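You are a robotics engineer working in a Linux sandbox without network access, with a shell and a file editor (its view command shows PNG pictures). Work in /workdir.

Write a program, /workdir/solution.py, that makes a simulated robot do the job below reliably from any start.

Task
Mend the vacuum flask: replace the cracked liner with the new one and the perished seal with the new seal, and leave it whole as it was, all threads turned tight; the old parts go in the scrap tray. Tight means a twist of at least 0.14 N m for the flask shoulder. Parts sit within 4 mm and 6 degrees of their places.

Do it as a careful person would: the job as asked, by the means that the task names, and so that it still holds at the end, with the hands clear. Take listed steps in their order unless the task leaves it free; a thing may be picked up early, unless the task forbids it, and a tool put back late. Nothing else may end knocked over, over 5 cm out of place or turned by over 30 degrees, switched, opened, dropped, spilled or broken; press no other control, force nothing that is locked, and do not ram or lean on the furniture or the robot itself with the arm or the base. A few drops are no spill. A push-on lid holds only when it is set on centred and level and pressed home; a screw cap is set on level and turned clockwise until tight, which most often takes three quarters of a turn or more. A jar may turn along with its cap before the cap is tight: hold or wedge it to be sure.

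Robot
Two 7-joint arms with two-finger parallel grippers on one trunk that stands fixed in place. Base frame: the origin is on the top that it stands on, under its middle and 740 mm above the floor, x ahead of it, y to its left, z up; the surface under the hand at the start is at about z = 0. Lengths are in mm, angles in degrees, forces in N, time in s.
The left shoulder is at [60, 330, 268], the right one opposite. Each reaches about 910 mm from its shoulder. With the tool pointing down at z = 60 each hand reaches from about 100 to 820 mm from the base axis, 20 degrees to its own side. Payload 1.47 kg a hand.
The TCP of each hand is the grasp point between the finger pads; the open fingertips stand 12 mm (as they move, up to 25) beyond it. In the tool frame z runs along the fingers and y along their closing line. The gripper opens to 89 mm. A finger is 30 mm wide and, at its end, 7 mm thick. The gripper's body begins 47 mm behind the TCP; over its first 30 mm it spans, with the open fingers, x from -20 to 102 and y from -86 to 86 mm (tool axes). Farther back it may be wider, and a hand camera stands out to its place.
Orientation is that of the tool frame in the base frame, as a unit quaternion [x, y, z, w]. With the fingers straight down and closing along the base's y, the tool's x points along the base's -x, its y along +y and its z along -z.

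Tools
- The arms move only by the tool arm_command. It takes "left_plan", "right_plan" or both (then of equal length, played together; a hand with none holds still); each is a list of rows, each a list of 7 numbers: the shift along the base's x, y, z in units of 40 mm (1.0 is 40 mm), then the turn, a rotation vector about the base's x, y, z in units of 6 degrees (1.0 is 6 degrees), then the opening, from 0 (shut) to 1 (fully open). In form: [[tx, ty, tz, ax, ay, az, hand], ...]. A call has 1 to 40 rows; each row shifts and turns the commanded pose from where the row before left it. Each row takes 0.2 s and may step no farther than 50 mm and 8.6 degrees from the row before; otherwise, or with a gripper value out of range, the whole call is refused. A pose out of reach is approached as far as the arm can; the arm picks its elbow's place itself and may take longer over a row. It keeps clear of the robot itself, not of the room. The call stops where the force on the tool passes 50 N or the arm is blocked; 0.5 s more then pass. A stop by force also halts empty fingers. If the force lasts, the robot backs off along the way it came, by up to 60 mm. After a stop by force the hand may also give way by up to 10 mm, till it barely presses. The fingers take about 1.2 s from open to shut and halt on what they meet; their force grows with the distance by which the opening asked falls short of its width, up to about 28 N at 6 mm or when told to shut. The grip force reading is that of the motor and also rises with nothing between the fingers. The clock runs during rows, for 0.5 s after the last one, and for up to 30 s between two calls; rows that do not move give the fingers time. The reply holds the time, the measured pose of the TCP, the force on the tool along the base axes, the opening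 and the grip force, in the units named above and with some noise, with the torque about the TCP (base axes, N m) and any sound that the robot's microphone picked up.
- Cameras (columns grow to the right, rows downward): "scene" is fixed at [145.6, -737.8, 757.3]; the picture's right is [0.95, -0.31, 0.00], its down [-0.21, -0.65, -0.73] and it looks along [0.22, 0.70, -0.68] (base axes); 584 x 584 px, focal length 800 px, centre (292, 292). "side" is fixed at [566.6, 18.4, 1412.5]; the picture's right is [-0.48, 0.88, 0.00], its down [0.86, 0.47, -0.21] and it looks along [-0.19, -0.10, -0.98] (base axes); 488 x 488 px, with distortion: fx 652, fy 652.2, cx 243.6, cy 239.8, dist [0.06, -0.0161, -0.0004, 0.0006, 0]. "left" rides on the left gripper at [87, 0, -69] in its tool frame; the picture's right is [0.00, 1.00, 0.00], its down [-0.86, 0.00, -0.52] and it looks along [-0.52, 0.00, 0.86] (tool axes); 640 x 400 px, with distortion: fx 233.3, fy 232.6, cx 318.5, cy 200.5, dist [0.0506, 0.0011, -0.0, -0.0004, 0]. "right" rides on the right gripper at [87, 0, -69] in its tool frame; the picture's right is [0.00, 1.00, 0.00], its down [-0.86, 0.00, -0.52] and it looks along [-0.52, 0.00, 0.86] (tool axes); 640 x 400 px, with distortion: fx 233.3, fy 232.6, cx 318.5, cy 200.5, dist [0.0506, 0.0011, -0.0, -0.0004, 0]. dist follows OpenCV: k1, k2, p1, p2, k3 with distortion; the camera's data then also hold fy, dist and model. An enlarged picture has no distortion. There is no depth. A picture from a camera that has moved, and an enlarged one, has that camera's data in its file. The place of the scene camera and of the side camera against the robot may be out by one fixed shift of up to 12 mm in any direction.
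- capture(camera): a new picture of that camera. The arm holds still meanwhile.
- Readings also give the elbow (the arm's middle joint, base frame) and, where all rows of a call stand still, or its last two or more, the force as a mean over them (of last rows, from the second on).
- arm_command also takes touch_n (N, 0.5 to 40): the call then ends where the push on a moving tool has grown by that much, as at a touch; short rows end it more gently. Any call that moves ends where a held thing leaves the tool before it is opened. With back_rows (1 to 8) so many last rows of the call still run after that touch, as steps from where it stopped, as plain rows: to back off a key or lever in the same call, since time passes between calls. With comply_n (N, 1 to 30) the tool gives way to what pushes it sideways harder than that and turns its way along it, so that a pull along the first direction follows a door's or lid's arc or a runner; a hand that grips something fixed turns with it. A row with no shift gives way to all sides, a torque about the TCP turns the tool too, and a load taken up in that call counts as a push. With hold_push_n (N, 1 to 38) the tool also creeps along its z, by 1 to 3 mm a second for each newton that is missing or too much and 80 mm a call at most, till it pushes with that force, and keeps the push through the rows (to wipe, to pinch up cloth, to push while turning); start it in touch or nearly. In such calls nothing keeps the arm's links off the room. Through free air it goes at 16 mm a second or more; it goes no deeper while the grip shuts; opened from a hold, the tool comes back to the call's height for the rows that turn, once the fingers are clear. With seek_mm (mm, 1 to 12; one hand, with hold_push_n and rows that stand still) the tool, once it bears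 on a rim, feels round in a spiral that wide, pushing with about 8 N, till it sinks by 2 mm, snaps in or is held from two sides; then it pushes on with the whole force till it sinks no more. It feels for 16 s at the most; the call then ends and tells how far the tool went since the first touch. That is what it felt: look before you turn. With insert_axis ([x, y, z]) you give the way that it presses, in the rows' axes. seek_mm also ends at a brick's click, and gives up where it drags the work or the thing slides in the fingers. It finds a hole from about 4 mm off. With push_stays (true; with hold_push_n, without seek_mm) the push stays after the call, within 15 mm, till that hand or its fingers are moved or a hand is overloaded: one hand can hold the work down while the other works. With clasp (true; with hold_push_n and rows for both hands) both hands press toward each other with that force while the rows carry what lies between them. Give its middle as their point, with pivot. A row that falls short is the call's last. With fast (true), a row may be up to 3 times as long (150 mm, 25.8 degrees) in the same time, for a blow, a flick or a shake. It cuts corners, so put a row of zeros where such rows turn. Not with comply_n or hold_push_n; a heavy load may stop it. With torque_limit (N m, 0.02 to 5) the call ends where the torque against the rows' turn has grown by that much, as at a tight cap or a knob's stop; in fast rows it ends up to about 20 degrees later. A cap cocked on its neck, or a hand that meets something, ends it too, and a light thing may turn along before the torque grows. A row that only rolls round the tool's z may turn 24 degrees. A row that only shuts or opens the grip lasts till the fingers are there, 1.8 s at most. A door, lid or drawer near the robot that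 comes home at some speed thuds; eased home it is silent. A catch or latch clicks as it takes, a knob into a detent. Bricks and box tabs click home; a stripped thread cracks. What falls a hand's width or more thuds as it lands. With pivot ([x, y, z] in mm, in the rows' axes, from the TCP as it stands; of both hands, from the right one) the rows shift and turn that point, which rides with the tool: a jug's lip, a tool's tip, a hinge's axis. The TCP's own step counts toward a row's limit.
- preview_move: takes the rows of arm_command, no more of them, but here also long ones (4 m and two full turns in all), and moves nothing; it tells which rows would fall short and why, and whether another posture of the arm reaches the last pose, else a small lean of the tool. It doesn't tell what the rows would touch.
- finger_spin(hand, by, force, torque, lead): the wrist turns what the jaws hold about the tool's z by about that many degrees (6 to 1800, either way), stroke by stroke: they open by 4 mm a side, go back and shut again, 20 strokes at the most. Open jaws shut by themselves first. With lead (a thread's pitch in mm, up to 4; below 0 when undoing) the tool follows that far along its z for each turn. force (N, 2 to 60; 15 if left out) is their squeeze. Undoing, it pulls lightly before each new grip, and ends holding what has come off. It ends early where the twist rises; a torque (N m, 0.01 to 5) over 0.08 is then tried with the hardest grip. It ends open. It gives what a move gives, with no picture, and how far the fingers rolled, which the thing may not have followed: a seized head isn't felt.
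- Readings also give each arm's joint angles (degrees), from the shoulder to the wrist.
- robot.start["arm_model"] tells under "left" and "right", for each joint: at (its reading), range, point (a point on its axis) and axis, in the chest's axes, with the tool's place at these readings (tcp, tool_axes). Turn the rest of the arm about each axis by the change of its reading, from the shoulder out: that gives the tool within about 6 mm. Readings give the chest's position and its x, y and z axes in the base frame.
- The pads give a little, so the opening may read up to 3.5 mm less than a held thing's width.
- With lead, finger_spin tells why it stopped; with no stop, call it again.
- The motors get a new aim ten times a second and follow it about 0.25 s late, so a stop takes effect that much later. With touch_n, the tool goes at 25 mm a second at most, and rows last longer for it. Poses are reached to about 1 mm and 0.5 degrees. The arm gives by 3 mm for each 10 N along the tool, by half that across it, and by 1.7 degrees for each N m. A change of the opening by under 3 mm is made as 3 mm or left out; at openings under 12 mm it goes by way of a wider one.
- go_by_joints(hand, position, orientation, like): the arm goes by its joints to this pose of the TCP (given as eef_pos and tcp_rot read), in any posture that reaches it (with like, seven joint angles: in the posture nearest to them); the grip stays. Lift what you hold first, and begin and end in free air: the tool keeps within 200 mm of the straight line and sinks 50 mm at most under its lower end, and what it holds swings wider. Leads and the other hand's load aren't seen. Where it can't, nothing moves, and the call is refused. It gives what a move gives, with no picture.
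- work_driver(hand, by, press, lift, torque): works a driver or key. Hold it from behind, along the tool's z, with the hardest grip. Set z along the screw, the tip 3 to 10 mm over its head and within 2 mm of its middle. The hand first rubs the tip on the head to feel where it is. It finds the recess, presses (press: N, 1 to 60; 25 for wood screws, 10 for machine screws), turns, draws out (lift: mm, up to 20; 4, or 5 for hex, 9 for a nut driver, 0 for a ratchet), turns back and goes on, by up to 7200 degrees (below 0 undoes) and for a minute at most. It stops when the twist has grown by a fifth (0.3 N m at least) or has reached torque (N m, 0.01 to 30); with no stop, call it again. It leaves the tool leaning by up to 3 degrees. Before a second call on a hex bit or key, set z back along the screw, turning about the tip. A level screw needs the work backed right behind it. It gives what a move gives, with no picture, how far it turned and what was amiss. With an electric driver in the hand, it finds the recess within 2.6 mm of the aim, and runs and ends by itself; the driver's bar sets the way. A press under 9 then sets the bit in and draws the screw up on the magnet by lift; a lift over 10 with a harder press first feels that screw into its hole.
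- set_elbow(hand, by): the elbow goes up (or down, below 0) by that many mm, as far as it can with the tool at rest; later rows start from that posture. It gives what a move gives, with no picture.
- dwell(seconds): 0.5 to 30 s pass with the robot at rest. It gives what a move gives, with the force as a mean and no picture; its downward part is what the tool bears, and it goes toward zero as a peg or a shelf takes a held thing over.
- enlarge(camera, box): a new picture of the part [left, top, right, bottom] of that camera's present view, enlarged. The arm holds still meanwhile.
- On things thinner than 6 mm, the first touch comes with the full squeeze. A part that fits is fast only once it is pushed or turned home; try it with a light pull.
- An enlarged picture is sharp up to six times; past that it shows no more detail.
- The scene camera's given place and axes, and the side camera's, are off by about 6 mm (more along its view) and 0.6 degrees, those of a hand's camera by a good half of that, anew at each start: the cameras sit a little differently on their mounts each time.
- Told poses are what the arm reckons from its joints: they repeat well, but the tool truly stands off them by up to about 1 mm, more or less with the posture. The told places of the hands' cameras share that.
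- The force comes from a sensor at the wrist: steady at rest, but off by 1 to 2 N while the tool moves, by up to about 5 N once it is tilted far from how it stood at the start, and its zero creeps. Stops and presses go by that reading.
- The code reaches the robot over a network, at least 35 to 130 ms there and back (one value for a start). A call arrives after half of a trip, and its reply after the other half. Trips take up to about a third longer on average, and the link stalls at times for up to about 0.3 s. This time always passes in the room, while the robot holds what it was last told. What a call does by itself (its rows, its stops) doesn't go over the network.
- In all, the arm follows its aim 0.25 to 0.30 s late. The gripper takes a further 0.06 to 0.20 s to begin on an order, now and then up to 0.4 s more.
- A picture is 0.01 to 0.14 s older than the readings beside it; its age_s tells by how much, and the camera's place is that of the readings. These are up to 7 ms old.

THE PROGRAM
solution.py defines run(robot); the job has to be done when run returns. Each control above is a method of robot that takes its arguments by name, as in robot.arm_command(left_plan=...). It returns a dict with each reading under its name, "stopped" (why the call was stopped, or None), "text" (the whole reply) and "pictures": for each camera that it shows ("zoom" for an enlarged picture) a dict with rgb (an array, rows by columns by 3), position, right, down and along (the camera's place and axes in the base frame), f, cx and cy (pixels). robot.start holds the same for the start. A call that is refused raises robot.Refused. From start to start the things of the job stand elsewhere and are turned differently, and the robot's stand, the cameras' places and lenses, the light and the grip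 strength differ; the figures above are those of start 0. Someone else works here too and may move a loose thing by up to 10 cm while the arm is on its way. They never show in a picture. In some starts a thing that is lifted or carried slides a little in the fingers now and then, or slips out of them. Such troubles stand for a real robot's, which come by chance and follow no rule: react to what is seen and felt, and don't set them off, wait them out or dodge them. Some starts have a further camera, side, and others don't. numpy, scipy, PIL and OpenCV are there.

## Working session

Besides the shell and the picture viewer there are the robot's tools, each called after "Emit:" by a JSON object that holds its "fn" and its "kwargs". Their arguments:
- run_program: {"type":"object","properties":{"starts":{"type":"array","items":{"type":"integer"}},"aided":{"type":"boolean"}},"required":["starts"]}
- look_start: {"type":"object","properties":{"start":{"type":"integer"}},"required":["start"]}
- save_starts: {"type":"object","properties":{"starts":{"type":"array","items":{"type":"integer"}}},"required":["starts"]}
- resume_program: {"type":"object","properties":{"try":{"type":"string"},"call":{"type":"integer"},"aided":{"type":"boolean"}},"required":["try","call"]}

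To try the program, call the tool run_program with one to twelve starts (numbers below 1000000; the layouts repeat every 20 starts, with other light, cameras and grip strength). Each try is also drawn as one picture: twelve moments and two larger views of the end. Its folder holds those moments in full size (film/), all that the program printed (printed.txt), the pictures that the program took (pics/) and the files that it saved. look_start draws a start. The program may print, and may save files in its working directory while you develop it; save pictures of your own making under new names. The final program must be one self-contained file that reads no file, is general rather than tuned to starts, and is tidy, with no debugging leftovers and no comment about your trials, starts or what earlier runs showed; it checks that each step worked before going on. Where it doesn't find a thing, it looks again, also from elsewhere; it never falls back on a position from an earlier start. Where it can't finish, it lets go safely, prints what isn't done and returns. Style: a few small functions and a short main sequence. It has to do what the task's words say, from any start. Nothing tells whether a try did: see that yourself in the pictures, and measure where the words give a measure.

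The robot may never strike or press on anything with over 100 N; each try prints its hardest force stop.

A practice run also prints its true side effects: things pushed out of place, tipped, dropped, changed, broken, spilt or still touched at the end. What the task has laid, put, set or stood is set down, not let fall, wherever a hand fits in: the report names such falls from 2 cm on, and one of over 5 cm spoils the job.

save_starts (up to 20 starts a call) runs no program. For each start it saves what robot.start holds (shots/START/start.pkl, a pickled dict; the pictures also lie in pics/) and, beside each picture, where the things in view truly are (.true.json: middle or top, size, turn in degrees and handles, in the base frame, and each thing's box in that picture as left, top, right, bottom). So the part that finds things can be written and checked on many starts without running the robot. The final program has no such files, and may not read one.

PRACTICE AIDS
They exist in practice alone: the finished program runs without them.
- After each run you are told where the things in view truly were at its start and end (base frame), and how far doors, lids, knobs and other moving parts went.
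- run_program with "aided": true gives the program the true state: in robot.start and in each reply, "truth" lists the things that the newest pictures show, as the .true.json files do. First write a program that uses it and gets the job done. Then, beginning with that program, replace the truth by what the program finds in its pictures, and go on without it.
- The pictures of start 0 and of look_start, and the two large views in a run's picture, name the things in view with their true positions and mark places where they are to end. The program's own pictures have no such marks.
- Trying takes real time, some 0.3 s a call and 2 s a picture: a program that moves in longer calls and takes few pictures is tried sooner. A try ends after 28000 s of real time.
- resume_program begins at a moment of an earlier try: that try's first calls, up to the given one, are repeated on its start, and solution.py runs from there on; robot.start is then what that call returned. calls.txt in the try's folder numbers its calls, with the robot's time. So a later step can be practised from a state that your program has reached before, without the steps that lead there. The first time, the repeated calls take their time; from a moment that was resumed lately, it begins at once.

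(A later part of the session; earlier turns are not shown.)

```bash
cd /workdir && cat dev/p3_job.py
```

```text
def at(field, xy):
    """The values of a field over GRID at these points."""
    cell = np.clip(np.rint((xy - GRID[0, 0]) / CELL).astype(int), 0, np.array(field.shape[::-1]) - 1)
    return field[cell[..., 1], cell[..., 0]]


class Bench:
    """What stands where, and how the working arm finds, takes and puts down a part."""

    def __init__(self, robot, parts):
        self.right, self.left = Arm(robot, "right"), Arm(robot, "left")
        self.arm, self.parts, self.held = self.right, parts, None
        self.tray, self.tray_angle = None, 0.0
        self.clutter = np.zeros(GRID.shape[:2], bool)

    def standing(self):
        return [part for part in self.parts if part.xy is not None and part is not self.held]

    # Room for the hand

    def taken(self, z, margin=0.0):
        """The cells of GRID where the robot, a part or the tray stands higher than z."""
        discs = [((0, 0), 45), (self.arm.base, 75), (self.arm.base * [1, -1], 115)]
        discs += [(part.xy, part.radius) for part in self.standing() if part.top > z]
        taken = np.any([distance(GRID, xy) < radius + margin for xy, radius in discs], axis=0)
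        if z < 35:
            taken |= np.max(abs((GRID - self.tray) @ frame(self.tray_angle).T) - TRAY, axis=-1) < margin
        return taken

    def room(self, z):
        """For each cell of GRID, the distance to the nearest thing that stands higher than z."""
        return ndimage.distance_transform_edt(~(self.taken(z) | self.clutter & (z < 260))) * CELL

    def stance(self, xy, z, offset=(0, 0), toward=None):
        """A place and roll with room for the hand and its point at offset over xy, heading toward if it can."""
        arm, room, options = self.arm, self.room(z + 40), []
        for heading in range(0, 360, 10):
            tcp = xy - offset @ frame(heading)
            roll = wrap(heading - arm.bearing(tcp))
            if abs(roll) <= MAX_ROLL - 10 and arm.reaches(tcp, z):
                gap = at(room, tcp + HAND_OUTLINE @ frame(heading)).min()
                turn = abs(roll if toward is None else wrap(heading - toward))
                options.append((3 * min(gap, 30) + min(gap, 50) - 0.1 * turn, tcp, roll))
        if not options:
            raise Setback(f"the {arm.side} arm does not reach {np.round(xy)}")
        return max(options, key=lambda option: option[0])[1:]

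    def free_rolls(self, xy):
        """The ends of the widest range through which the hand can roll over xy."""
        rolls = np.arange(-MAX_ROLL, MAX_ROLL + 1, 5)
        gaps = at(self.room(CLEAR_Z), xy + 100 * unit(self.arm.bearing(xy) + rolls))
        runs, _ = ndimage.label(gaps > 40)
        return rolls[runs == np.argmax(np.bincount(runs)[1:]) + 1][[0, -1]]

    def parking_spot(self, near):
        """A bare spot, not far from near, with room all round for the hand."""
        outward = GRID - self.arm.base
        far = distance(GRID, self.arm.base) + 1e-6
        wrist = at(self.room(170), GRID - 110 * outward / far[..., None])
        score = np.minimum(self.room(0), 115) + np.minimum(wrist, 60) - 0.1 * distance(GRID, near)
        score[(far < 280) | (far > 560) | (distance(GRID, self.arm.base * [1, -1]) < 300)] = -np.inf
        return peak(score, GRID)[0]

    # Moving

    def use_arm_for(self, *places):
        """Makes the arm that reaches these places (the first above all) the working one."""
        arm = max((self.right, self.left), key=lambda arm: [arm.reaches(xy, 330) for xy in places])
        self.travel(self.arm.home, HOME_Z, 0)
        if arm is not self.arm:
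            self.arm.park()
            self.arm = arm
        arm.swing_home()

    def clear_height(self, xy):
        """The height at which fingers and load pass over all that stands between here and xy."""
        if self.held is None:
            return CLEAR_Z
        way = np.linspace(self.arm.aim[:2], xy, 30)
        tops = [part.top for part in self.standing()
                if distance(way, part.xy).min() < part.radius + self.held.radius + 25]
        return max(CLEAR_Z, max(tops, default=0) + self.held.hang + 15)

    def travel(self, xy, z, roll):
        """Straight up, across and straight down."""
        arm, high = self.arm, self.clear_height(xy)
        if arm.aim[2] < high:
            arm.go(z=high, step=25)
        arm.go(xy, max(z, high), roll, step=40)
        if z < high:
            arm.go(z=z, step=30)

    # Finding

    def look_round(self, xy):
        """Two wide pictures of a place, from high up on opposite sides."""
        arm, pictures = self.arm, []
        bearing, out = arm.bearing(xy), np.clip(distance(xy, arm.base), 280, 500)
        for roll in (90, -90) if arm.roll > 0 else (-90, 90):
            tcp, roll = self.stance(arm.base + out * unit(bearing), HOME_Z, (-60, 0), bearing + roll)
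            self.travel(tcp, HOME_Z, roll)
            pictures.append(arm.camera.wide())
        return pictures

    def search(self, part, pictures):
        """Finds the part roughly, either at the height at which it last stood or on the table."""
        grid, found = patch([350, -50], 480, 2.0), []
        elsewhere = [other.xy for other in self.standing() if other not in self.stack(part)]
        free = np.all([distance(grid, xy) > 35 for xy in elsewhere], axis=0)
        for foot in {part.foot, part.foot if part.xy is None or part.foot < 5 else 0}:
            scores = [ndimage.maximum_filter(likeness(picture, replace(part, foot=foot), grid), 5) for picture in pictures]
            found.append((*peak(ndimage.uniform_filter(np.sum(np.square(scores), axis=0), 3) * free, grid), foot))
        xy, score, foot = max(found, key=lambda place: place[1])
        if score < 0.2:
            raise Setback(f"the {part.name} was not found")
        if foot == part.foot:
            self.move(part, xy)
        part.xy, part.foot = xy, foot

    def stack(self, part):
        """The part and those that stand on or under it."""
        return [part] if part.xy is None else [other for other in self.standing() if distance(other.xy, part.xy) < 15]

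    def move(self, part, xy):
        for other in self.stack(part):
            other.xy = xy

    def sight(self, part, toward):
        """Looks straight down on the place where the part should be."""
        camera = self.arm.camera
        z = max(self.clear_height(part.xy), part.top + max(170, 7 * max(part.rings)) - camera.above)
        tcp, roll = self.stance(part.xy, z, [camera.ahead, 0] - camera.error[:2], toward)
        self.travel(tcp, z, roll)
        return camera.sight(part)

    def locate(self, part):
        """Measures the part's axis till two looks from different headings agree; searches if it has gone."""
        arm, last = self.arm, None
        for _ in range(7):
            sighting = self.sight(part, arm.heading + 180 if last else arm.bearing(part.xy) + 80 * np.sign(arm.roll + 1))
            if sighting is None:
                self.search(part, self.look_round(part.xy))
            elif last is None:
                self.move(part, arm.camera.place(sighting))
            else:
                arm.camera.learn(last, sighting)
                first, second = arm.camera.place(last), arm.camera.place(sighting)
                settled = distance(first, second) < 1.5 and distance(second, part.xy) < 4
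                self.move(part, (first + second) / 2 if settled else second)
                if settled:
                    return
            last = sighting
        raise Setback(f"the {part.name} could not be measured")

    def locate_tray(self, pictures):
        self.tray, angle = find_tray(pictures)
        self.tray_angle += wrap(2 * (angle - self.tray_angle)) / 2

    # Handling

    def straddle(self, part, z):
        """Brings the open fingers down to z on both sides of the part, if it is still there."""
        arm = self.arm
        self.locate(part)
        arm.opening = part.width + 22
        xy, roll = self.stance(part.xy, z)
        self.travel(xy, part.top + 30, roll)
        grid = patch(part.xy, max(part.rings) + 25, 1.0)
        near = distance(grid, part.xy) < 12
        if peak(likeness(arm.camera.wide(), part, grid) * near, grid)[1] < 0.15:
            raise Setback(f"the {part.name} has been moved")
        if arm.lower(z):
            raise Setback(f"the fingers met something at the {part.name}")

    def holds(self, part):
        return abs(self.arm.width - part.squeezed) < 6 and self.arm.squeeze > 8

    def take(self, part):
        self.straddle(part, part.foot + part.hang)
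        self.grasp(part)

    def grasp(self, part):
        self.arm.grip(0)
        self.held = part
        self.check_hold()
        self.arm.lift(15, step=5)
        self.check_hold()

    def check_hold(self):
        if not self.holds(self.held):
            name, self.held = self.held.name, None
            raise Setback(f"the {name} is not in the hand")

    def set_down(self, xy, foot, rim, roll=None, slack=10.0):
        """Lowers the held part at xy, slowly from the height rim on, till it rests with its underside at foot."""
        arm, part = self.arm, self.held
        z = foot + part.hang
        self.travel(xy, rim + part.hang + 15, self.stance(xy, z)[1] if roll is None else roll)
        self.check_hold()
        touched = arm.lower(z + 8, 2.5) or arm.lower(z - 8, part.touch, step=2)
        if not touched or arm.pos[2] > z + slack:
            raise Setback(f"the {part.name} did not go into its place")
        self.check_hold()

    def let_go(self, foot):
        arm, part = self.arm, self.held
        part.xy, part.foot, self.held = arm.aim[:2].copy(), foot, None
        arm.grip(part.width + 16)
        arm.go(z=max(part.top + 45, arm.aim[2]), step=20)

    def confirm(self, part):
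        """Looks whether the part stands where it was put."""
        sighting = self.sight(part, self.arm.heading)
        if sighting is None or distance(self.arm.camera.place(sighting), part.xy) > 12:
            raise Setback(f"the {part.name} is not where it was put")

    def set_aside(self):
        self.set_down(self.parking_spot(self.parts[0].xy), 0, 0)
        self.let_go(0)

    def free_hand(self):
        """Puts down what the hand still holds and takes it clear of everything."""
        arm = self.arm
        arm.play([arm.row()])
        if self.held and self.holds(self.held):
            self.set_aside()
        self.held = None
        arm.grip(min(max(arm.opening, arm.width + 16), OPEN))
        arm.go(z=max(arm.aim[2], CLEAR_Z), step=25)

    def press(self, part):
        """Presses on the part's top with the fingertips, and checks that it is as low as it should be."""
        arm = self.arm
        arm.grip(28)
        arm.lower(part.top + TIP - 5, touch=5, step=2)
        over = arm.pos[2] - TIP - part.top
        print('   PRESS', part.name, round(over, 1), arm.push)
        arm.go(z=arm.aim[2] + 20)
        if abs(over) > 3.5:
            raise Setback(f"the {part.name} is not home")


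class Job(Bench):
    """The steps of the mending. Each can begin again from wherever a setback has left its part."""

    def __init__(self, robot):
        self.body = Part("flask body", 135, 75, (42, 45), ("green", 42, 45), foot=0)
        self.cover = Part("flask cover", 72, 30, (30,), ("green", 0, 26), foot=171, width=59, squeezed=58, hang=47)
        self.shoulder = Part("flask shoulder", 113, 47, (19,), ("blue", 19, 23), foot=123, width=51, squeezed=51, hang=75)
        liner = dict(height=185, radius=39, rings=(14, 17.5), tint=("grey", 0, 12), width=36, squeezed=36, hang=179)
        seal = dict(height=12, radius=22, rings=(14, 22), width=44, squeezed=21, hang=25, touch=1.5)
        self.old_liner, self.new_liner = Part("cracked liner", foot=10, **liner), Part("new liner", foot=4, **liner)
        self.old_seal = Part("perished seal", foot=186, tint=("brown", 15, 21), **seal)
        self.new_seal = Part("new seal", foot=0, tint=("red", 15, 21), **seal)
        self.flask = [self.body, self.old_liner, self.old_seal, self.shoulder, self.cover]
        super().__init__(robot, self.flask + [self.new_liner, self.new_seal])

    def find_the_parts(self):
        self.left.park()
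        self.right.swing_home()
        for part in self.parts:
            part.xy = None
        jitter = np.random.default_rng().uniform(-40, 40, 2) if self.tray is not None else 0
        pictures = self.look_round(np.add([350, -230], jitter)) + self.look_round(np.add([330, 70], jitter))
        self.locate_tray(pictures)
        for part in (self.cover, self.new_liner, self.new_seal):
            self.search(part, pictures)
        for part in self.flask:
            part.xy = self.cover.xy
        self.clutter = ndimage.binary_opening(~bare_table(pictures) & ~self.taken(0, 20), np.ones((9, 9)))

    def take_the_cover_off(self):
        self.use_arm_for(self.cover.xy)
        self.take(self.cover)
        self.set_aside()
        self.confirm(self.cover)

    def regrip(self, z, roll):
        self.arm.grip(self.shoulder.width + 12)
        self.arm.go(z=z)
        self.arm.go(roll=roll)
        self.arm.grip(0)

    def unscrew_the_shoulder(self):
        """Pressing down keeps the body from turning along; the weight on a short lift tells when it is off."""
        shoulder, turned = self.shoulder, 0.0
        if shoulder.foot == 0:
            return
        self.use_arm_for(shoulder.xy)
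        arm, z = self.arm, shoulder.foot + shoulder.hang
        self.straddle(shoulder, z)
        empty, (first, last) = arm.push, self.free_rolls(shoulder.xy)
        while turned < 1500:
            self.regrip(z + min(turned * PITCH / 360, 7), first)
            if not self.holds(shoulder):
                raise Setback("the flask shoulder is not in the hand")
            if turned == 0:
                arm.turn_pressing(16, 28, step=4)
            stopped = arm.turn_pressing(last - arm.roll, 16, step=16, torque_limit=0.08)
            turned += arm.roll - first
            arm.ease()
            if stopped or turned > 700:
                arm.lift(8, step=4)
                print('   UNSCREW', turned, stopped, arm.push - empty)
                if arm.push > empty - 2.4:
                    self.grasp(shoulder)
                    self.set_aside()
                    return self.confirm(shoulder)
                arm.lower(arm.aim[2] - 12, touch=4.5, step=3)
        raise Setback("the flask shoulder does not come off")

    def pull_off(self, seal):
        """A light pinch slides the seal up onto the liner's lip; only there can it be gripped."""
        arm, lip = self.arm, 195
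        self.straddle(seal, lip + 8)
        arm.grip(41.6)
        for _ in range(4):
            if arm.aim[2] < lip + TIP + 1:
                arm.lift(lip + TIP + 2 - arm.aim[2], step=3)
                print('   PULL', arm.pos, arm.width, arm.squeeze, arm.push)
        self.grasp(seal)

    def scrap(self, part, along):
        self.use_arm_for(part.xy, self.tray + along * unit(self.tray_angle))
        if part is self.old_seal and part.foot > 100:
            self.pull_off(part)
        else:
            self.take(part)
        self.locate_tray(self.look_round(self.tray))
        self.set_down(self.tray + along * unit(self.tray_angle), 4, 35)
        self.let_go(4)
        self.confirm(part)

    def scrap_the_seal(self):
        self.scrap(self.old_seal, 45)

    def scrap_the_liner(self):
        self.scrap(self.old_liner, -45)

    def fit_the_liner(self):
        self.use_arm_for(self.new_liner.xy, self.body.xy)
        self.take(self.new_liner)
        self.locate(self.body)
        self.set_down(self.body.xy, 10, self.body.top)
        self.let_go(10)
        self.confirm(self.new_liner)

    def fetch(self, seal):
        """With the fingers leaning in, brings a seal that lies too near the arm's foot out to a better place."""
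        arm = self.arm
        bearing = arm.bearing(seal.xy)
        lean = np.clip(np.arcsin((235 - distance(seal.xy, arm.base)) / 247), 0.0, 0.5)
        xy, z = seal.xy + 19 * np.sin(lean) * unit(bearing), 25.5 * np.cos(lean) + 15 * np.sin(lean)
        spot, arm.opening = self.parking_spot(self.body.xy), 75
        self.travel(arm.base + 240 * unit(bearing), CLEAR_Z, 0)
        arm.play(arm.tilt(np.r_[np.degrees(lean) * unit(bearing + 90), 0]))
        try:
            arm.go(xy)
            arm.go(z=z + 30, step=25)
            arm.lower(z)
            self.grasp(seal)
            self.travel(spot, z + 15, 0)
            arm.lower(z - 2, seal.touch, step=2)
            self.let_go(0)
        finally:
            arm.go(arm.base + max(distance(arm.aim[:2], arm.base), 160) * unit(arm.bearing(arm.aim)), CLEAR_Z, step=25)
            arm.go(arm.base + 280 * unit(arm.bearing(arm.aim)))
            arm.resync()

    def fit_the_seal(self):
        seal, liner = self.new_seal, self.new_liner
        self.use_arm_for(seal.xy, liner.xy)
        if seal.foot > 100:
            self.pull_off(seal)
            self.set_aside()
        if distance(seal.xy, self.arm.base) < 230:
            self.search(seal, self.look_round(seal.xy))
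            self.fetch(seal)
        self.take(seal)
        self.locate(liner)
        self.set_down(liner.xy, liner.top, liner.top)
        self.arm.grip(41.5)
        self.let_go(liner.top - 9)
        self.press(seal)
        self.confirm(seal)

    def screw_the_shoulder_on(self):
        shoulder, turned = self.shoulder, 0.0
        self.unscrew_the_shoulder()
        self.use_arm_for(shoulder.xy, self.body.xy)
        arm = self.arm
        self.take(shoulder)
        self.locate(self.new_seal)
        last, first = self.free_rolls(self.body.xy)
        self.set_down(self.body.xy, 129, self.new_seal.top, first, slack=30)
        shoulder.xy, shoulder.foot, self.held = self.body.xy, 123, None
        while True:
            stopped = arm.turn_pressing(last - first, 16, step=12, torque_limit=0.08)
            turned += first - arm.roll
            print('   SCREW', turned, arm.pos, arm.twist, stopped)
            if stopped or turned > 1400:
                break
            arm.ease()
            self.regrip(arm.aim[2], first)
        if arm.roll - last < 40:
            arm.ease()
            self.regrip(arm.aim[2], first)
        for _ in range(20):
            arm.turn_pressing(-2, 28, step=1.5)
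            arm.play([arm.row()] * 3)
            twist = arm.twist
            print('   TIGHT', arm.roll, arm.twist, arm.push)
            if twist > TIGHT:
                break
        arm.ease()
        self.held = shoulder
        self.let_go(123)
        if twist < 0.15:
            raise Setback("the flask shoulder is not tight")
        self.press(shoulder)

    def put_the_cover_on(self):
        self.use_arm_for(self.cover.xy, self.shoulder.xy)
        self.take(self.cover)
        self.locate(self.shoulder)
        self.set_down(self.shoulder.xy, 171, self.shoulder.top)
        self.let_go(171)
        self.press(self.cover)
        self.confirm(self.cover)


def attempt(job, step, troubles):
    """Tries a step, each time from a free hand, till it works; returns the last setback if it never does."""
    setback = None
    for _ in range(TRIES):
        try:
            if setback:
                job.free_hand()
            return step()
        except troubles as trouble:
            setback = trouble
            print('!! setback', step.__name__, trouble)
    return setback


def run(robot):
    job, troubles = Job(robot), (Setback, robot.Refused)
    steps = [job.find_the_parts, job.take_the_cover_off, job.unscrew_the_shoulder, job.scrap_the_seal,
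             job.scrap_the_liner, job.fit_the_liner, job.fit_the_seal, job.screw_the_shoulder_on, job.put_the_cover_on]
    for number, step in enumerate(steps):
        print('STEP', step.__name__)
        setback = attempt(job, step, troubles)
        if setback:
            left = ", ".join(step.__name__.replace("_", " ") for step in steps[number:])
            print(f"Not done: {left}. Reason: {setback}.")
            break
    attempt(job, job.free_hand, troubles)
```

```bash
cd /workdir && cat dev/dbg.py dev/b.sh dev/x.sh dev/k.sh dev/data.py dev/mont.py; ls runs | tail -30
```

```text
import pickle as _pk, time as _time
_run = run
_out = open('log.txt', 'w'); _print = print
def print(*a):
    if a and str(a[0]).startswith(('Not done', '!!')): _print(*a)
    _print(*a, file=_out, flush=True)
import sys as _sys
def _where():
    f = _sys._getframe(2); names = []; part = ''
    while f:
        if f.f_code.co_name in ('locate', 'confirm', 'straddle', 'look_round', 'find_the_parts', 'scrap', 'fetch'): names.append(f.f_code.co_name)
        if not part and 'part' in f.f_locals and hasattr(f.f_locals['part'], 'name'): part = f.f_locals['part'].name
        f = f.f_back
    return (names[0] if names else '') + ':' + part
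_peak = peak; _last = [None]; _spy = [None]
def peak(score, grid):
    r = _peak(score, grid); _last[0] = r
    who = _sys._getframe(1).f_code.co_name
    if who in ('sight', 'straddle', 'search', 'parking_spot'): print('   PEAK', who, r[0], round(float(r[1]), 2))
    return r
def _true(part):
    t = _spy[0].T.get(part.name)
    if t is None: return None
    return np.array(t['centre'][:2]) - (25.3 * unit(t['yaw']) if part.name == 'flask body' else 0)
if 'Bench' in globals():
    _locate = Bench.locate; _ft = find_tray
    def locate_(self, part):
        _locate(self, part); t = _true(part)
        print('   LOCATED', part.name, np.round(part.xy, 2).tolist(), 'err', None if t is None else part.xy - t, 'cam', np.round(self.arm.camera.error, 2).tolist())
    Bench.locate = locate_
    _sight = Camera.sight
    def sight_(self, part):
        r = _sight(self, part)
        if r: print('   SIGHT', part.name, np.round(self.place(r), 2).tolist())
        return r
    Camera.sight = sight_
    def find_tray(p):
        r = _ft(p); print('   TRAY', r, round(float(_last[0][1]), 2), _spy[0].tray); return r
class _Spy:
    def __init__(s, robot):
        s._r = robot; s.start = dict(robot.start); s.start.setdefault('arm_model', {'left': {'point': [[60., 330., 0]]}, 'right': {'point': [[60., -330., 0]]}}); s.Refused = robot.Refused; s.T = {}; s.tray = None; s.now = set(); s.tag = ''; s.log = []; s.n = 0; s.t0 = _time.time()
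        s._truth(robot.start); s.last = robot.start; _spy[0] = s
        s.start['pictures'] = dict(s.start.get('pictures') or {})
        for h in ('left', 'right'):
            if h not in s.start['pictures'] and h + '_tcp_rot' in s.start:
                R = Rotation.from_quat(s.start[h + '_tcp_rot'])
                s.start['pictures'][h] = dict(position=s.start[h + '_eef_pos'] + R.apply([87, 0, -69]), down=R.apply([-.8554, 0, -.5179]), along=R.apply([-.5179, 0, .8554]), f=233.3, cx=318.5, cy=200.5)
    def _truth(s, r):
        ts = [t for t in r.get('truth') or [] if 'centre' in t]
        for t in r.get('truth') or []:
            if t['name'] == 'scrap tray' and 'top' in t:
                if s.tray != t['top']: print('      T tray', t['top'], t['yaw'])
                s.tray = t['top']
        s.now = {t['name'] for t in ts}
        for t in ts:
            o = s.T.get(t['name'])
            if o is None or max(abs(a - b) for a, b in zip(o['centre'], t['centre'])) > 1.5 or abs(o['tilt'] - t['tilt']) > 1 or abs(wrap(o['yaw'] - t['yaw'])) > 2:
                print('      T', t['name'], t['centre'], 'yaw', t['yaw'], 'tilt', t['tilt'], t['foot_top_z'])
            s.T[t['name']] = t
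    def __getattr__(s, name):
        f = getattr(s._r, name)
        def g(**k):
            try:
                r = f(**k)
            except s.Refused as e:
                print('REFUSED', name, e); raise
            s.n += 1
            h = k.get('hand') or k.get('camera') or ('left' if 'left_plan' in k else 'right')
            if h not in ('left', 'right'): h = 'right'
            opts = {a: b for a, b in k.items() if not a.endswith('_plan') and a not in ('hand', 'camera', 'orientation', 'like', 'position')}
            rows = k.get(h + '_plan')
            if r.get('pictures'):
                p = list(r['pictures'].values())[0]
                s.tag = _where()
                s.log.append(dict(n=s.n, tag=s.tag, kind=name, side=h, pos=s.last[h + '_eef_pos'], rot=s.last[h + '_tcp_rot'], width=s.last[h + '_width'],
                                  pic={a: b for a, b in p.items() if a != 'rgb'}, truth=r.get('truth')))
                print(f"{s.n:4d} {h[0]} {name} {s.tag}")
                s._truth(r)
            elif h + '_eef_pos' in r:
                s.last = r
                x = Rotation.from_quat(r[h + '_tcp_rot']).apply([1, 0, 0])
                print(f"{s.n:4d} {r['clock']:6.1f} {h[0]} {len(rows) if rows else name} {opts or ''} p={r[h + '_eef_pos']} h={np.degrees(np.arctan2(x[1], x[0])):.0f} F={r.get(h + '_mean force', r[h + '_force'])} M={r[h + '_moment']} w={r[h + '_width']} g={r[h + '_grip_force']} j={[round(v) for v in r[h + '_joint angles']]}" + (' STOP ' + r['stopped'][:110] if r['stopped'] else ''))
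            extra = [l for l in r['text'].split('\n') if l.strip() and not l.startswith(('left_', 'right_', 'chest', 'clock', 'left joints', 'right joints', 'stopped in', 'head pan'))]
            if extra and not r.get('pictures'): print('      NOTE', extra)
            return r
        return g
def run(robot):
    np.set_printoptions(precision=1, suppress=True, linewidth=160)
    spy = _Spy(robot)
    try:
        _run(spy)
    except BaseException:
        import traceback; print('!!', traceback.format_exc()); raise
    finally:
        _pk.dump(spy.log, open('log.pkl', 'wb'))
        print('FINAL', {n: (t['centre'], t['yaw'], t['tilt']) for n, t in spy.T.items()})
        print('REAL', round(_time.time() - spy.t0))
#!/bin/bash
cd /workdir; cat dev/p0_head.py dev/p2_see.py dev/p1_arm.py dev/p3_job.py dev/dbg.py > solution.py
#!/bin/bash
cd /workdir; cat dev/p0_head.py dev/p2_see.py dev/p1_arm.py ${2:-dev/p3_job.py} ${1:-dev/e2.py} dev/dbg.py > solution.py
#!/bin/bash
# key lines of a run
grep -h "STEP\|LOCATED\|PEAK\|TRAY\|PRESS\|SCREW\|TIGHT\|PULL\|!!\|Not done\|SIGHT\|REFUSED" runs/$1/log.txt | grep -v "${2:-zzzz}" | cut -c1-${W:-150}
import pickle,glob,os,numpy as np,cv2
def load(run):
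    L=pickle.load(open(f'{run}/log.pkl','rb'))
    fs=sorted(f for f in glob.glob(f'{run}/pics/*.png') if not os.path.basename(f).startswith('000'))
    fs=sorted(fs,key=lambda f:int(os.path.basename(f).split('_')[0]))
    assert len(L)==len(fs),(run,len(L),len(fs))
    T={}
    for l,f in zip(L,fs):
        for t in l['truth'] or []:
            if 'centre' in t: T[t['name']]=t
            if t['name']=='scrap tray' and 'top' in t: T['tray']=t
        l['T']=dict(T); l['file']=f
    return L
def pic(l):
    return dict(l['pic'],rgb=cv2.imread(l['file'])[...,::-1].copy())
def truth(l,name):
    t=l['T'][name]; xy=np.array(t['centre'][:2],float)
    if name=='flask body': xy-=25.3*np.array([np.cos(np.radians(t['yaw'])),np.sin(np.radians(t['yaw']))])
    top=t['foot_top_z'][1]
    if name=='flask shoulder':
        t=l['T'].get('cork stopper'); top=t['foot_top_z'][1] if t else 236
    return xy,top
import sys,glob
from PIL import Image, ImageDraw
# usage: mont.py out cols height files...
out=sys.argv[1]; cols=int(sys.argv[2]); H=int(sys.argv[3]); fs=sys.argv[4:]
ims=[]
for f in fs:
    m=Image.open(f).convert('RGB'); m=m.resize((int(m.width*H/m.height),H),Image.LANCZOS)
    ImageDraw.Draw(m).text((3,3),'/'.join(f.split('/')[-3:]).replace('/pics',''),fill=(255,255,0)); ims.append(m)
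rows=[ims[i:i+cols] for i in range(0,len(ims),cols)]
W=max(sum(m.width for m in r) for r in rows)
M=Image.new('RGB',(W,H*len(rows)))
for j,r in enumerate(rows):
    x=0
    for m in r: M.paste(m,(x,j*H)); x+=m.width
M.save(out)
029_start1
030_start0
030_start10
030_start2
030_start3
030_start4
030_start5
030_start6
030_start7
030_start8
030_start9
031_start0
032_start0
032_start1
032_start11
032_start13
032_start2
032_start5
032_start6
032_start9
033_start0
033_start1
033_start10
033_start11
033_start2
033_start3
033_start4
033_start5
033_start7
033_start9
```

```bash
cd /workdir && grep -n "STEP fit_the_seal" runs/033_start7/log.txt; awk '/STEP fit_the_seal/{f=1} f' runs/033_start7/log.txt | cut -c1-210 | head -120
```

```text
254:STEP fit_the_seal
STEP fit_the_seal
 164  336.3 r 7  p=[341.3, -200.5, 429.6] h=25 F=[0.1, 0.2, 0.0] M=[-0.01, 0.01, -0.01] w=52.4 g=0.1 j=[32, -29, -5, 110, -2, 98, 3]
 165  337.3 r go_by_joints  p=[340.2, -200.3, 429.8] h=25 F=[0.0, 0.2, 0.0] M=[-0.01, 0.01, 0.0] w=52.4 g=0.0 j=[25, -29, 0, 110, 0, 98, 0]
 166  340.0 r 10  p=[436.7, -312.5, 299.9] h=100 F=[0.0, 0.4, 0.1] M=[-0.05, 0.0, -0.01] w=52.4 g=0.0 j=[35, -22, -27, 124, -10, 76, -88]
 167 r enlarge locate:new seal
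   PEAK sight [ 423.2 -226.8] 0.85
   SIGHT new seal [423.77, -228.22]
 168  345.4 r 23  p=[408.7, -142.9, 300.6] h=-80 F=[0.1, 0.1, 0.0] M=[-0.01, 0.01, -0.01] w=52.4 g=0.1 j=[17, -16, 10, 121, 3, 75, 106]
 169 r enlarge locate:new seal
   PEAK sight [ 424.4 -229.4] 0.86
   SIGHT new seal [423.73, -227.96]
   LOCATED new seal [423.75, -228.09] err [-0.2  0.9] cam [1.25, 0.03, 0.18, 0.24]
 170  349.4 r 15  p=[423.6, -228.6, 300.3] h=30 F=[0.0, 0.4, 0.0] M=[-0.05, 0.01, -0.01] w=66.5 g=0.0 j=[26, -20, -9, 125, -3, 75, -12]
 171  352.0 r 10  p=[424.2, -228.6, 41.6] h=30 F=[-0.2, 0.3, 0.0] M=[-0.04, -0.02, -0.01] w=66.5 g=0.1 j=[25, 4, -9, 148, 2, 28, -16]
 172 r capture straddle:new seal
   PEAK straddle [ 425.8 -227.1] 0.74
 173  353.8 r 5 {'touch_n': 3.0} p=[423.9, -228.9, 25.0] h=30 F=[0.1, 0.3, 0.0] M=[-0.04, 0.02, -0.01] w=66.5 g=0.1 j=[25, 8, -9, 148, 3, 24, -17]
 174  356.2 r 3  p=[424.6, -228.8, 25.9] h=30 F=[-0.29, 0.1, 1.67] M=[-0.03, 0.03, -0.01] w=20.4 g=27.9 j=[25, 7, -9, 148, 3, 25, -17]
 175  358.3 r 7  p=[423.7, -228.3, 40.6] h=30 F=[0.02, 0.26, -0.16] M=[0.0, 0.02, -0.01] w=20.4 g=27.8 j=[25, 5, -9, 148, 2, 27, -16]
 176  361.4 r 12  p=[423.6, -229.0, 300.5] h=30 F=[-0.1, 0.5, -0.1] M=[-0.06, -0.02, -0.01] w=20.4 g=28.0 j=[27, -20, -10, 125, -3, 75, -11]
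 177  365.0 r 15  p=[315.1, -93.0, 300.3] h=140 F=[-0.2, 0.2, -0.3] M=[-0.01, -0.02, 0.0] w=20.4 g=28.3 j=[55, -26, -10, 130, -4, 76, -93]
 178 r enlarge locate:new liner
      T new seal [315.0, -93.0, 280.0] yaw -175.0 tilt 0 [274.0, 286.0]
   PEAK sight [248.3 -34.6] 0.83
   SIGHT new liner [249.06, -35.55]
 179  370.5 r 23  p=[183.4, 19.9, 299.5] h=-40 F=[-0.1, 0.0, -0.2] M=[0.01, 0.0, -0.01] w=20.4 g=28.1 j=[28, -27, 35, 126, 15, 77, 96]
 180 r enlarge locate:new liner
      T new seal [183.0, 20.0, 280.0] yaw 5.0 tilt 0 [274.0, 286.0]
   PEAK sight [249.7 -36.7] 0.79
   SIGHT new liner [249.07, -35.95]
   LOCATED new liner [249.07, -35.75] err [-0.9  0.3] cam [1.26, 0.01, 0.17, 0.26]
 181  373.9 r 13  p=[249.1, -35.9, 299.9] h=60 F=[0.0, 0.3, -0.1] M=[-0.04, 0.01, 0.0] w=20.4 g=27.8 j=[43, -26, 11, 129, 5, 76, -8]
 182  375.4 r 4  p=[248.9, -35.6, 234.6] h=60 F=[0.0, 0.2, -0.2] M=[-0.01, 0.0, 0.0] w=20.4 g=28.1 j=[43, -24, 12, 139, 6, 65, -8]
 183  376.6 r 3 {'touch_n': 2.5} p=[248.7, -35.9, 227.8] h=60 F=[0.2, 0.4, -0.1] M=[-0.04, 0.03, -0.01] w=20.4 g=27.7 j=[43, -24, 13, 140, 6, 64, -8]
 184  378.5 r 10 {'touch_n': 1.5} p=[249.4, -35.1, 220.9] h=60 F=[-0.2, 0.3, 0.4] M=[-0.04, 0.0, -0.01] w=20.4 g=27.6 j=[43, -23, 13, 140, 6, 62, -8] STOP stopped in row 6 (right hand): the force on the tool ch
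 185  380.1 r 3  p=[248.6, -36.2, 221.0] h=60 F=[-0.04, 0.3, -0.05] M=[-0.04, 0.0, -0.01] w=41.7 g=0.0 j=[43, -24, 13, 141, 6, 62, -8]
 186  381.8 r 3  p=[248.6, -36.2, 221.0] h=60 F=[0.01, 0.31, -0.15] M=[-0.03, 0.02, 0.0] w=59.7 g=0.1 j=[43, -24, 13, 141, 6, 62, -8]
 187  383.1 r 3  p=[248.9, -35.5, 243.6] h=60 F=[0.0, 0.5, 0.0] M=[-0.06, 0.01, -0.01] w=59.7 g=0.0 j=[43, -25, 12, 138, 6, 66, -8]
 188  384.9 r 3  p=[248.9, -35.5, 243.5] h=60 F=[-0.05, 0.39, -0.16] M=[-0.07, 0.01, -0.01] w=27.5 g=0.0 j=[43, -25, 12, 138, 6, 66, -8]
 189  387.4 r 14 {'touch_n': 5} p=[249.4, -35.4, 231.6] h=60 F=[0.2, 0.0, 1.2] M=[-0.06, -0.02, -0.01] w=28.1 g=0.1 j=[43, -24, 13, 139, 6, 64, -8] STOP stopped in row 9 (right hand): the force on the tool chan
   PRESS new seal 9.1 1.2
 190  388.4 r 2  p=[248.8, -36.0, 251.2] h=60 F=[0.1, 0.3, -0.2] M=[-0.04, 0.03, -0.01] w=27.5 g=0.1 j=[43, -25, 12, 137, 6, 68, -8]
!! setback fit_the_seal the new seal is not home
 191  389.3 r 1  p=[248.8, -35.9, 251.2] h=60 F=[0.1, 0.31, -0.24] M=[-0.05, 0.04, -0.02] w=27.5 g=0.0 j=[43, -25, 12, 137, 6, 68, -8]
 192  390.9 r 3  p=[248.8, -35.9, 251.2] h=60 F=[0.1, 0.34, -0.24] M=[-0.05, 0.02, -0.02] w=43.5 g=0.1 j=[43, -25, 12, 137, 6, 68, -8]
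 193  392.2 r 3  p=[248.8, -36.1, 299.5] h=60 F=[0.0, 0.4, -0.3] M=[-0.06, 0.0, -0.01] w=43.5 g=0.1 j=[43, -26, 12, 130, 6, 76, -8]
 194  394.2 r 7  p=[340.1, -200.6, 430.0] h=25 F=[-0.2, 0.2, -0.2] M=[-0.02, -0.02, -0.01] w=43.5 g=0.1 j=[27, -29, -2, 110, 0, 98, 1]
 195  395.2 r go_by_joints  p=[339.9, -200.1, 429.8] h=25 F=[-0.1, 0.2, -0.3] M=[-0.03, -0.01, -0.02] w=43.5 g=0.0 j=[25, -29, 0, 110, 0, 98, 0]
 196  398.8 r 15  p=[315.1, -90.7, 299.7] h=140 F=[0.1, 0.3, -0.1] M=[-0.02, 0.01, -0.01] w=43.5 g=0.1 j=[52, -26, -7, 129, -3, 76, -93]
 197 r enlarge locate:new seal
      T new seal [248.0, -35.0, 196.0] yaw 105.0 tilt 18 [180.0, 211.0]
   PEAK sight [245.5 -33.3] 0.81
   SIGHT new seal [246.76, -34.18]
 198  404.3 r 23  p=[180.5, 21.8, 300.1] h=-40 F=[0.0, 0.2, 0.0] M=[-0.01, 0.01, -0.01] w=43.5 g=0.1 j=[26, -27, 37, 125, 16, 78, 96]
 199 r enlarge locate:new seal
   PEAK sight [247.4 -35.4] 0.82
   SIGHT new seal [246.9, -34.55]
   LOCATED new seal [246.83, -34.37] err [-1.2  0.6] cam [1.29, -0.0, 0.15, 0.27]
 200  407.8 r 13  p=[246.8, -34.2, 299.3] h=60 F=[0.1, 0.1, -0.1] M=[-0.02, 0.02, 0.0] w=65.6 g=0.0 j=[42, -26, 13, 130, 6, 76, -8]
 201  409.2 r 4  p=[246.1, -34.1, 227.4] h=60 F=[0.0, 0.3, -0.1] M=[-0.03, 0.0, 0.0] w=65.6 g=0.1 j=[42, -24, 14, 140, 7, 64, -8]
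 202 r capture straddle:new seal
   PEAK straddle [249.8 -30.4] 0.61
 203  411.4 r 7 {'touch_n': 3.0} p=[246.4, -33.8, 202.6] h=60 F=[0.0, 0.4, -0.1] M=[-0.05, 0.02, -0.01] w=65.6 g=0.0 j=[42, -23, 15, 143, 7, 59, -8]
 204  413.3 r 3  p=[246.5, -33.8, 202.7] h=60 F=[0.08, 0.34, -0.04] M=[-0.05, -0.01, -0.01] w=43.5 g=7.4 j=[42, -23, 15, 143, 7, 59, -8]
 205  414.6 r 3  p=[246.5, -33.8, 202.7] h=60 F=[0.15, 0.32, 0.02] M=[-0.06, 0.0, -0.01] w=43.5 g=6.7 j=[42, -23, 15, 143, 7, 59, -8]
 206  416.0 r 10  p=[246.6, -34.1, 213.8] h=60 F=[0.0, 0.2, -0.7] M=[-0.04, 0.01, 0.0] w=40.8 g=0.3 j=[42, -23, 15, 142, 7, 61, -8] STOP stopped in row 5 (right hand): the held thing left the tool; the commande
   PULL [246.6 -34.1 213.8] 40.8 0.3 -0.7
 207  417.9 r 6  p=[246.6, -34.0, 222.1] h=60 F=[-0.01, 0.27, -0.03] M=[-0.03, -0.02, -0.01] w=40.0 g=0.2 j=[42, -24, 15, 140, 7, 63, -8]
   PULL [246.6 -34.  222.1] 40.0 0.2 -0.03
 208  419.7 r 3  p=[248.0, -33.4, 226.2] h=60 F=[1.46, -0.19, 4.54] M=[-0.04, 0.01, -0.03] w=18.4 g=27.7 j=[42, -24, 14, 140, 7, 63, -8]
 209  421.8 r 7  p=[246.3, -34.0, 236.9] h=60 F=[-0.6, 0.66, -0.69] M=[-0.01, 0.04, -0.01] w=13.6 g=27.7 j=[42, -25, 14, 139, 7, 65, -8]
!! setback fit_the_seal the new seal is not in the hand
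 210  422.7 r 1  p=[246.3, -34.0, 236.9] h=60 F=[-0.67, 0.72, -0.49] M=[-0.02, 0.02, 0.0] w=13.6 g=27.8 j=[42, -25, 14, 139, 7, 65, -8]
 211  424.4 r 3  p=[246.3, -34.0, 236.9] h=60 F=[-0.15, 0.38, -0.28] M=[-0.04, -0.01, 0.0] w=29.9 g=0.0 j=[42, -25, 14, 139, 7, 65, -8]
 212  426.1 r 5  p=[246.6, -34.4, 300.2] h=60 F=[0.1, 0.4, -0.2] M=[-0.06, 0.02, 0.0] w=29.9 g=0.0 j=[41, -26, 13, 129, 6, 76, -8]
 213  428.1 r 7  p=[340.1, -201.1, 431.2] h=25 F=[0.0, 0.3, -0.2] M=[-0.05, 0.0, -0.01] w=29.9 g=0.0 j=[26, -29, -1, 110, 0, 98, 0]
 214  429.0 r go_by_joints  p=[339.8, -200.6, 430.7] h=25 F=[-0.1, 0.3, -0.1] M=[-0.03, 0.0, 0.0] w=29.9 g=0.1 j=[26, -29, -1, 110, 0, 98, 0]
 215  432.6 r 15  p=[313.4, -89.4, 299.7] h=140 F=[0.1, 0.2, -0.2] M=[-0.02, 0.01, -0.01] w=29.9 g=0.1 j=[53, -26, -8, 129, -3, 76, -93]
 216 r enlarge locate:new seal
      T flask body [268.0, -51.0, 68.0] yaw -38.0 tilt 0 [0.0, 135.0]
      T new seal [236.0, -28.0, 188.0] yaw 80.0 tilt 65 [157.0, 218.0]
   PEAK sight [240.8 -35.6] 0.35
   SIGHT new seal [241.73, -35.0]
 217  438.1 r 23  p=[176.7, 20.9, 300.1] h=-40 F=[0.0, 0.3, -0.2] M=[-0.03, 0.0, -0.02] w=29.9 g=0.0 j=[26, -28, 37, 125, 17, 78, 96]
 218 r enlarge locate:new seal
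   PEAK sight [237.5 -30.2] 0.35
   SIGHT new seal [238.12, -29.34]
 219  443.6 r 23  p=[304.7, -84.6, 299.5] h=140 F=[0.0, 0.5, -0.2] M=[-0.07, 0.01, -0.01] w=29.9 g=0.1 j=[53, -26, -6, 130, -3, 76, -92]
 220 r enlarge locate:new seal
   PEAK sight [243.5 -28.7] 0.37
   SIGHT new seal [237.95, -26.68]
 221  449.0 r 23  p=[172.5, 27.1, 299.6] h=-40 F=[-0.1, 0.2, -0.1] M=[-0.02, -0.01, 0.0] w=29.9 g=0.1 j=[27, -27, 37, 125, 16, 77, 98]
 222 r enlarge locate:new seal
   PEAK sight [237.4 -30.5] 0.36
   SIGHT new seal [237.1, -28.35]
 223  454.5 r 23  p=[304.9, -84.8, 299.5] h=140 F=[-0.1, 0.3, -0.1] M=[-0.02, -0.01, -0.02] w=29.9 g=0.1 j=[53, -26, -6, 130, -3, 76, -92]
 224  456.0 r 4  p=[304.8, -84.8, 299.4] h=140 F=[-0.01, 0.34, -0.12] M=[-0.05, 0.0, 0.0] w=29.9 g=0.0 j=[53, -26, -6, 130, -3, 76, -92]
 225 r enlarge locate:new seal
   PEAK sight [240.2 -34.9] 0.37
   SIGHT new seal [243.42, -31.05]
 226  461.5 r 23  p=[179.1, 22.9, 299.7] h=-40 F=[-0.1, 0.2, 0.1] M=[-0.01, -0.01, -0.01] w=29.9 g=0.0 j=[26, -27, 37, 125, 16, 78, 96]
 227  463.0 r 4  p=[179.1, 22.9, 299.7] h=-40 F=[-0.11, 0.21, 0.06] M=[-0.03, 0.01, 0.0] w=29.9 g=0.0 j=[26, -27, 37, 125, 16, 78, 96]
 228 r enlarge locate:new seal
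   PEAK sight [238.  -30.5] 0.35
   SIGHT new seal [235.64, -30.89]
 229  468.4 r 23  p=[304.6, -87.1, 300.2] h=140 F=[-0.1, 0.3, -0.1] M=[-0.03, -0.01, 0.0] w=29.9 g=0.0 j=[54, -27, -8, 130, -3, 76, -92]
 230  469.9 r 4  p=[304.3, -87.5, 300.0] h=140 F=[-0.11, 0.33, -0.22] M=[-0.03, -0.02, 0.01] w=29.9 g=0.1 j=[54, -27, -8, 130, -3, 76, -92]
 231 r enlarge locate:new seal
   PEAK sight [239.8 -30.9] 0.36
   SIGHT new seal [237.0, -28.89]
!! setback fit_the_seal the new seal could not be measured
 232  470.9 r 1  p=[304.3, -87.5, 300.0] h=140 F=[-0.08, 0.32, -0.24] M=[-0.05, 0.01, 0.0] w=29.9 g=0.0 j=[54, -27, -8, 130, -3, 76, -92]
 233  472.6 r 3  p=[304.4, -87.5, 299.9] h=140 F=[-0.08, 0.32, -0.19] M=[-0.06, 0.0, 0.0] w=46.1 g=0.1 j=[54, -27, -8, 130, -3, 76, -92]
 234  473.6 r 2  p=[304.3, -87.5, 299.9] h=140 F=[-0.08, 0.31, -0.17] M=[-0.05, -0.01, 0.0] w=46.1 g=0.1 j=[54, -27, -8, 130, -3, 76, -92]
 235  475.1 r 4  p=[304.3, -87.5, 299.9] h=140 F=[-0.06, 0.32, -0.17] M=[-0.05, 0.0, 0.0] w=46.1 g=0.0 j=[54, -27, -8, 130, -3, 76, -92]
 236  478.8 r 15  p=[342.6, -200.5, 430.3] h=25 F=[0.1, 0.3, 0.0] M=[-0.04, 0.02, -0.01] w=46.1 g=0.0 j=[24, -28, 0, 110, 0, 98, -1]
 237  480.2 r 4  p=[342.5, -200.4, 430.0] h=25 F=[-0.07, 0.35, -0.11] M=[-0.04, -0.02, -0.01] w=46.1 g=0.1 j=[24, -28, 0, 110, 0, 98, -1]
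 238  481.1 r go_by_joints  p=[340.2, -199.6, 429.8] h=25 F=[0.1, 0.2, 0.1] M=[-0.03, 0.02, -0.01] w=46.1 g=0.0 j=[24, -28, 1, 110, 0, 99, 0]
 239  484.7 r 15  p=[303.9, -83.6, 299.3] h=140 F=[0.0, 0.2, -0.1] M=[-0.04, 0.0, -0.01] w=46.1 g=0.1 j=[54, -26, -7, 130, -3, 76, -92]
 240 r enlarge locate:new seal
```

```bash
cd /workdir && grep -n -B12 "held up" runs/033_start0/log.txt | cut -c1-230 | head -60; grep -h "!!" runs/033_start0/log.txt
```

```text
274- 184  343.1 r 6  p=[383.7, -216.3, 300.3] h=110 F=[0.3, 0.2, 0.1] M=[-0.03, 0.05, 0.0] w=76.0 g=0.0 j=[28, -27, -7, 130, -3, 76, -88]
275- 185  344.5 r 4  p=[383.6, -215.9, 300.5] h=110 F=[0.33, 0.22, 0.03] M=[-0.03, 0.06, 0.0] w=76.0 g=0.1 j=[28, -27, -7, 130, -3, 76, -87]
276- 186 r enlarge locate:cracked liner
277-   PEAK sight [ 356.8 -134. ] 0.25
278-   SIGHT cracked liner [354.19, -131.36]
279-!! setback scrap_the_liner the cracked liner could not be measured
280- 187  345.5 r 1  p=[383.6, -215.9, 300.5] h=110 F=[0.31, 0.24, 0.03] M=[-0.05, 0.06, 0.0] w=76.0 g=0.1 j=[28, -27, -7, 130, -3, 76, -87]
281- 188  347.1 r 3  p=[383.6, -215.9, 300.4] h=110 F=[0.3, 0.24, 0.01] M=[-0.02, 0.05, 0.0] w=88.8 g=0.1 j=[28, -27, -7, 130, -3, 76, -87]
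282- 189  348.1 r 2  p=[383.6, -215.9, 300.4] h=110 F=[0.28, 0.23, 0.01] M=[-0.03, 0.05, 0.01] w=88.8 g=0.1 j=[28, -27, -7, 130, -3, 76, -87]
283- 190  349.5 r 4  p=[383.6, -215.9, 300.4] h=110 F=[0.27, 0.23, 0.01] M=[-0.02, 0.07, 0.0] w=88.8 g=0.1 j=[28, -27, -7, 130, -3, 76, -87]
284- 191  352.5 r 12  p=[344.0, -202.9, 429.8] h=25 F=[0.3, 0.2, -0.2] M=[-0.03, 0.06, -0.01] w=88.8 g=0.1 j=[11, -29, 8, 110, 4, 98, -6]
285- 192  353.9 r 4  p=[344.0, -203.2, 429.7] h=25 F=[0.2, 0.3, -0.09] M=[-0.04, 0.05, -0.01] w=88.8 g=0.1 j=[11, -29, 8, 110, 4, 98, -6]
286:!! setback scrap_the_liner the right hand was held up on its way (None)
!! setback scrap_the_liner the cracked liner could not be measured
!! setback scrap_the_liner the cracked liner could not be measured
!! setback scrap_the_liner the right hand was held up on its way (None)
!! setback scrap_the_liner the cracked liner could not be measured
!! setback scrap_the_liner the cracked liner could not be measured
!! setback scrap_the_liner the cracked liner could not be measured
```

```bash
cd /workdir && ls runs; ls dev; grep -n "def .*seal" -A28 dev/p3_old.py | sed -n 1,130p
```

```text
002_start0
003_start0
004_start0
005_start0
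006_start0
007_start0
008_start0
009_start0
010_start0
011_start0
012_start0
013_start0
014_start0
015_start0
016_start0
017_start1
018_start1
019_start1
020_start1
021_start0
021_start1
022_start1
023_start1
024_start1
025_start1
026_start1
027_start1
028_start1
029_start1
030_start0
030_start10
030_start2
030_start3
030_start4
030_start5
030_start6
030_start7
030_start8
030_start9
031_start0
032_start0
032_start1
032_start11
032_start13
032_start2
032_start5
032_start6
032_start9
033_start0
033_start1
033_start10
033_start11
033_start2
033_start3
033_start4
033_start5
033_start7
033_start9
b.sh
data.py
dbg.py
e1.py
e2.py
k.sh
kin.py
lay.py
lib0.py
mont.py
p0_head.py
p1_arm.py
p2_see.py
p3_job.py
p3_old.py
show.sh
t1.py
t2.py
t3.py
t4.py
t5.py
t6.py
t7.py
t8.py
t9.py
x.sh
299:    def scrap_seal(self):
300-        seal, spot = self.old_seal, self.tray_spots()[0]
301-        self.use_arm_for((seal.xy, 260), (spot, 100))
302-        arm = self.arm
303-        opening = 41.7
304-        for _ in range(12):
305-            self.straddle(seal)
306-            empty = arm.push
307-            arm.grip(opening)
308-            arm.lift(4, step=2)
309-            print('   SEAL ask', opening, 'w', arm.width, 'g', arm.squeeze, 'F', arm.push - empty)
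310-            if arm.squeeze > 10 or arm.push < empty - 1.2:
311-                arm.lift(-4, step=2)
312-                opening += 0.4
313-            else:
314-                arm.lift(30, step=6)
315-                print('   SEAL up w', arm.width, 'g', arm.squeeze, 'F', arm.push - empty)
316-                arm.grip(34)
317-                if self.has(seal):
318-                    break
319-                opening -= 0.3
320-            arm.grip(64)
321-        else:
322-            raise Unfinished("the perished seal did not come off")
323-        self.held = seal
324-        self.check_hold(seal)
325-        self.carry(spot, 4, 35)
326-        arm.lower(27, touch=1.5, step=4)
327-        self.let_go(4)
--
344:    def fit_seal(self):
345-        seal = self.new_seal
346-        self.use_arm_for((seal.xy, 25), (self.body.xy, 260))
347-        self.find(self.new_liner)
348-        self.take(seal)
349-        self.carry(self.new_liner.xy, 186, 195)
350-        self.seat(195, touch=1.5)
351-        self.arm.grip(41.5)
352-        self.peek()
353-        self.let_go(186)
354-
355-    def screw_on(self):
356-        shoulder = self.shoulder
357-        self.use_arm_for((shoulder.xy, 300), (self.body.xy, 300))
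358-        arm = self.arm
359-        self.find(self.body)
360-        self.take(shoulder)
361-        rolls = self.free_rolls(self.body.xy)
362-        self.carry(self.body.xy, 129, 198, rolls[-1])
363-        self.seat(129)
364-        turned = 0
365-        for _ in range(8):
366-            start = arm.aim_roll
367-            stopped = arm.turn_pressing(rolls[0] - start, 16, step=12, torque_limit=0.08)
368-            turned += start - arm.aim_roll
369-            print('   SCREW', turned, arm.pos, arm.twist, stopped)
370-            if stopped:
371-                self.peek()
372-                for _ in range(6):
```

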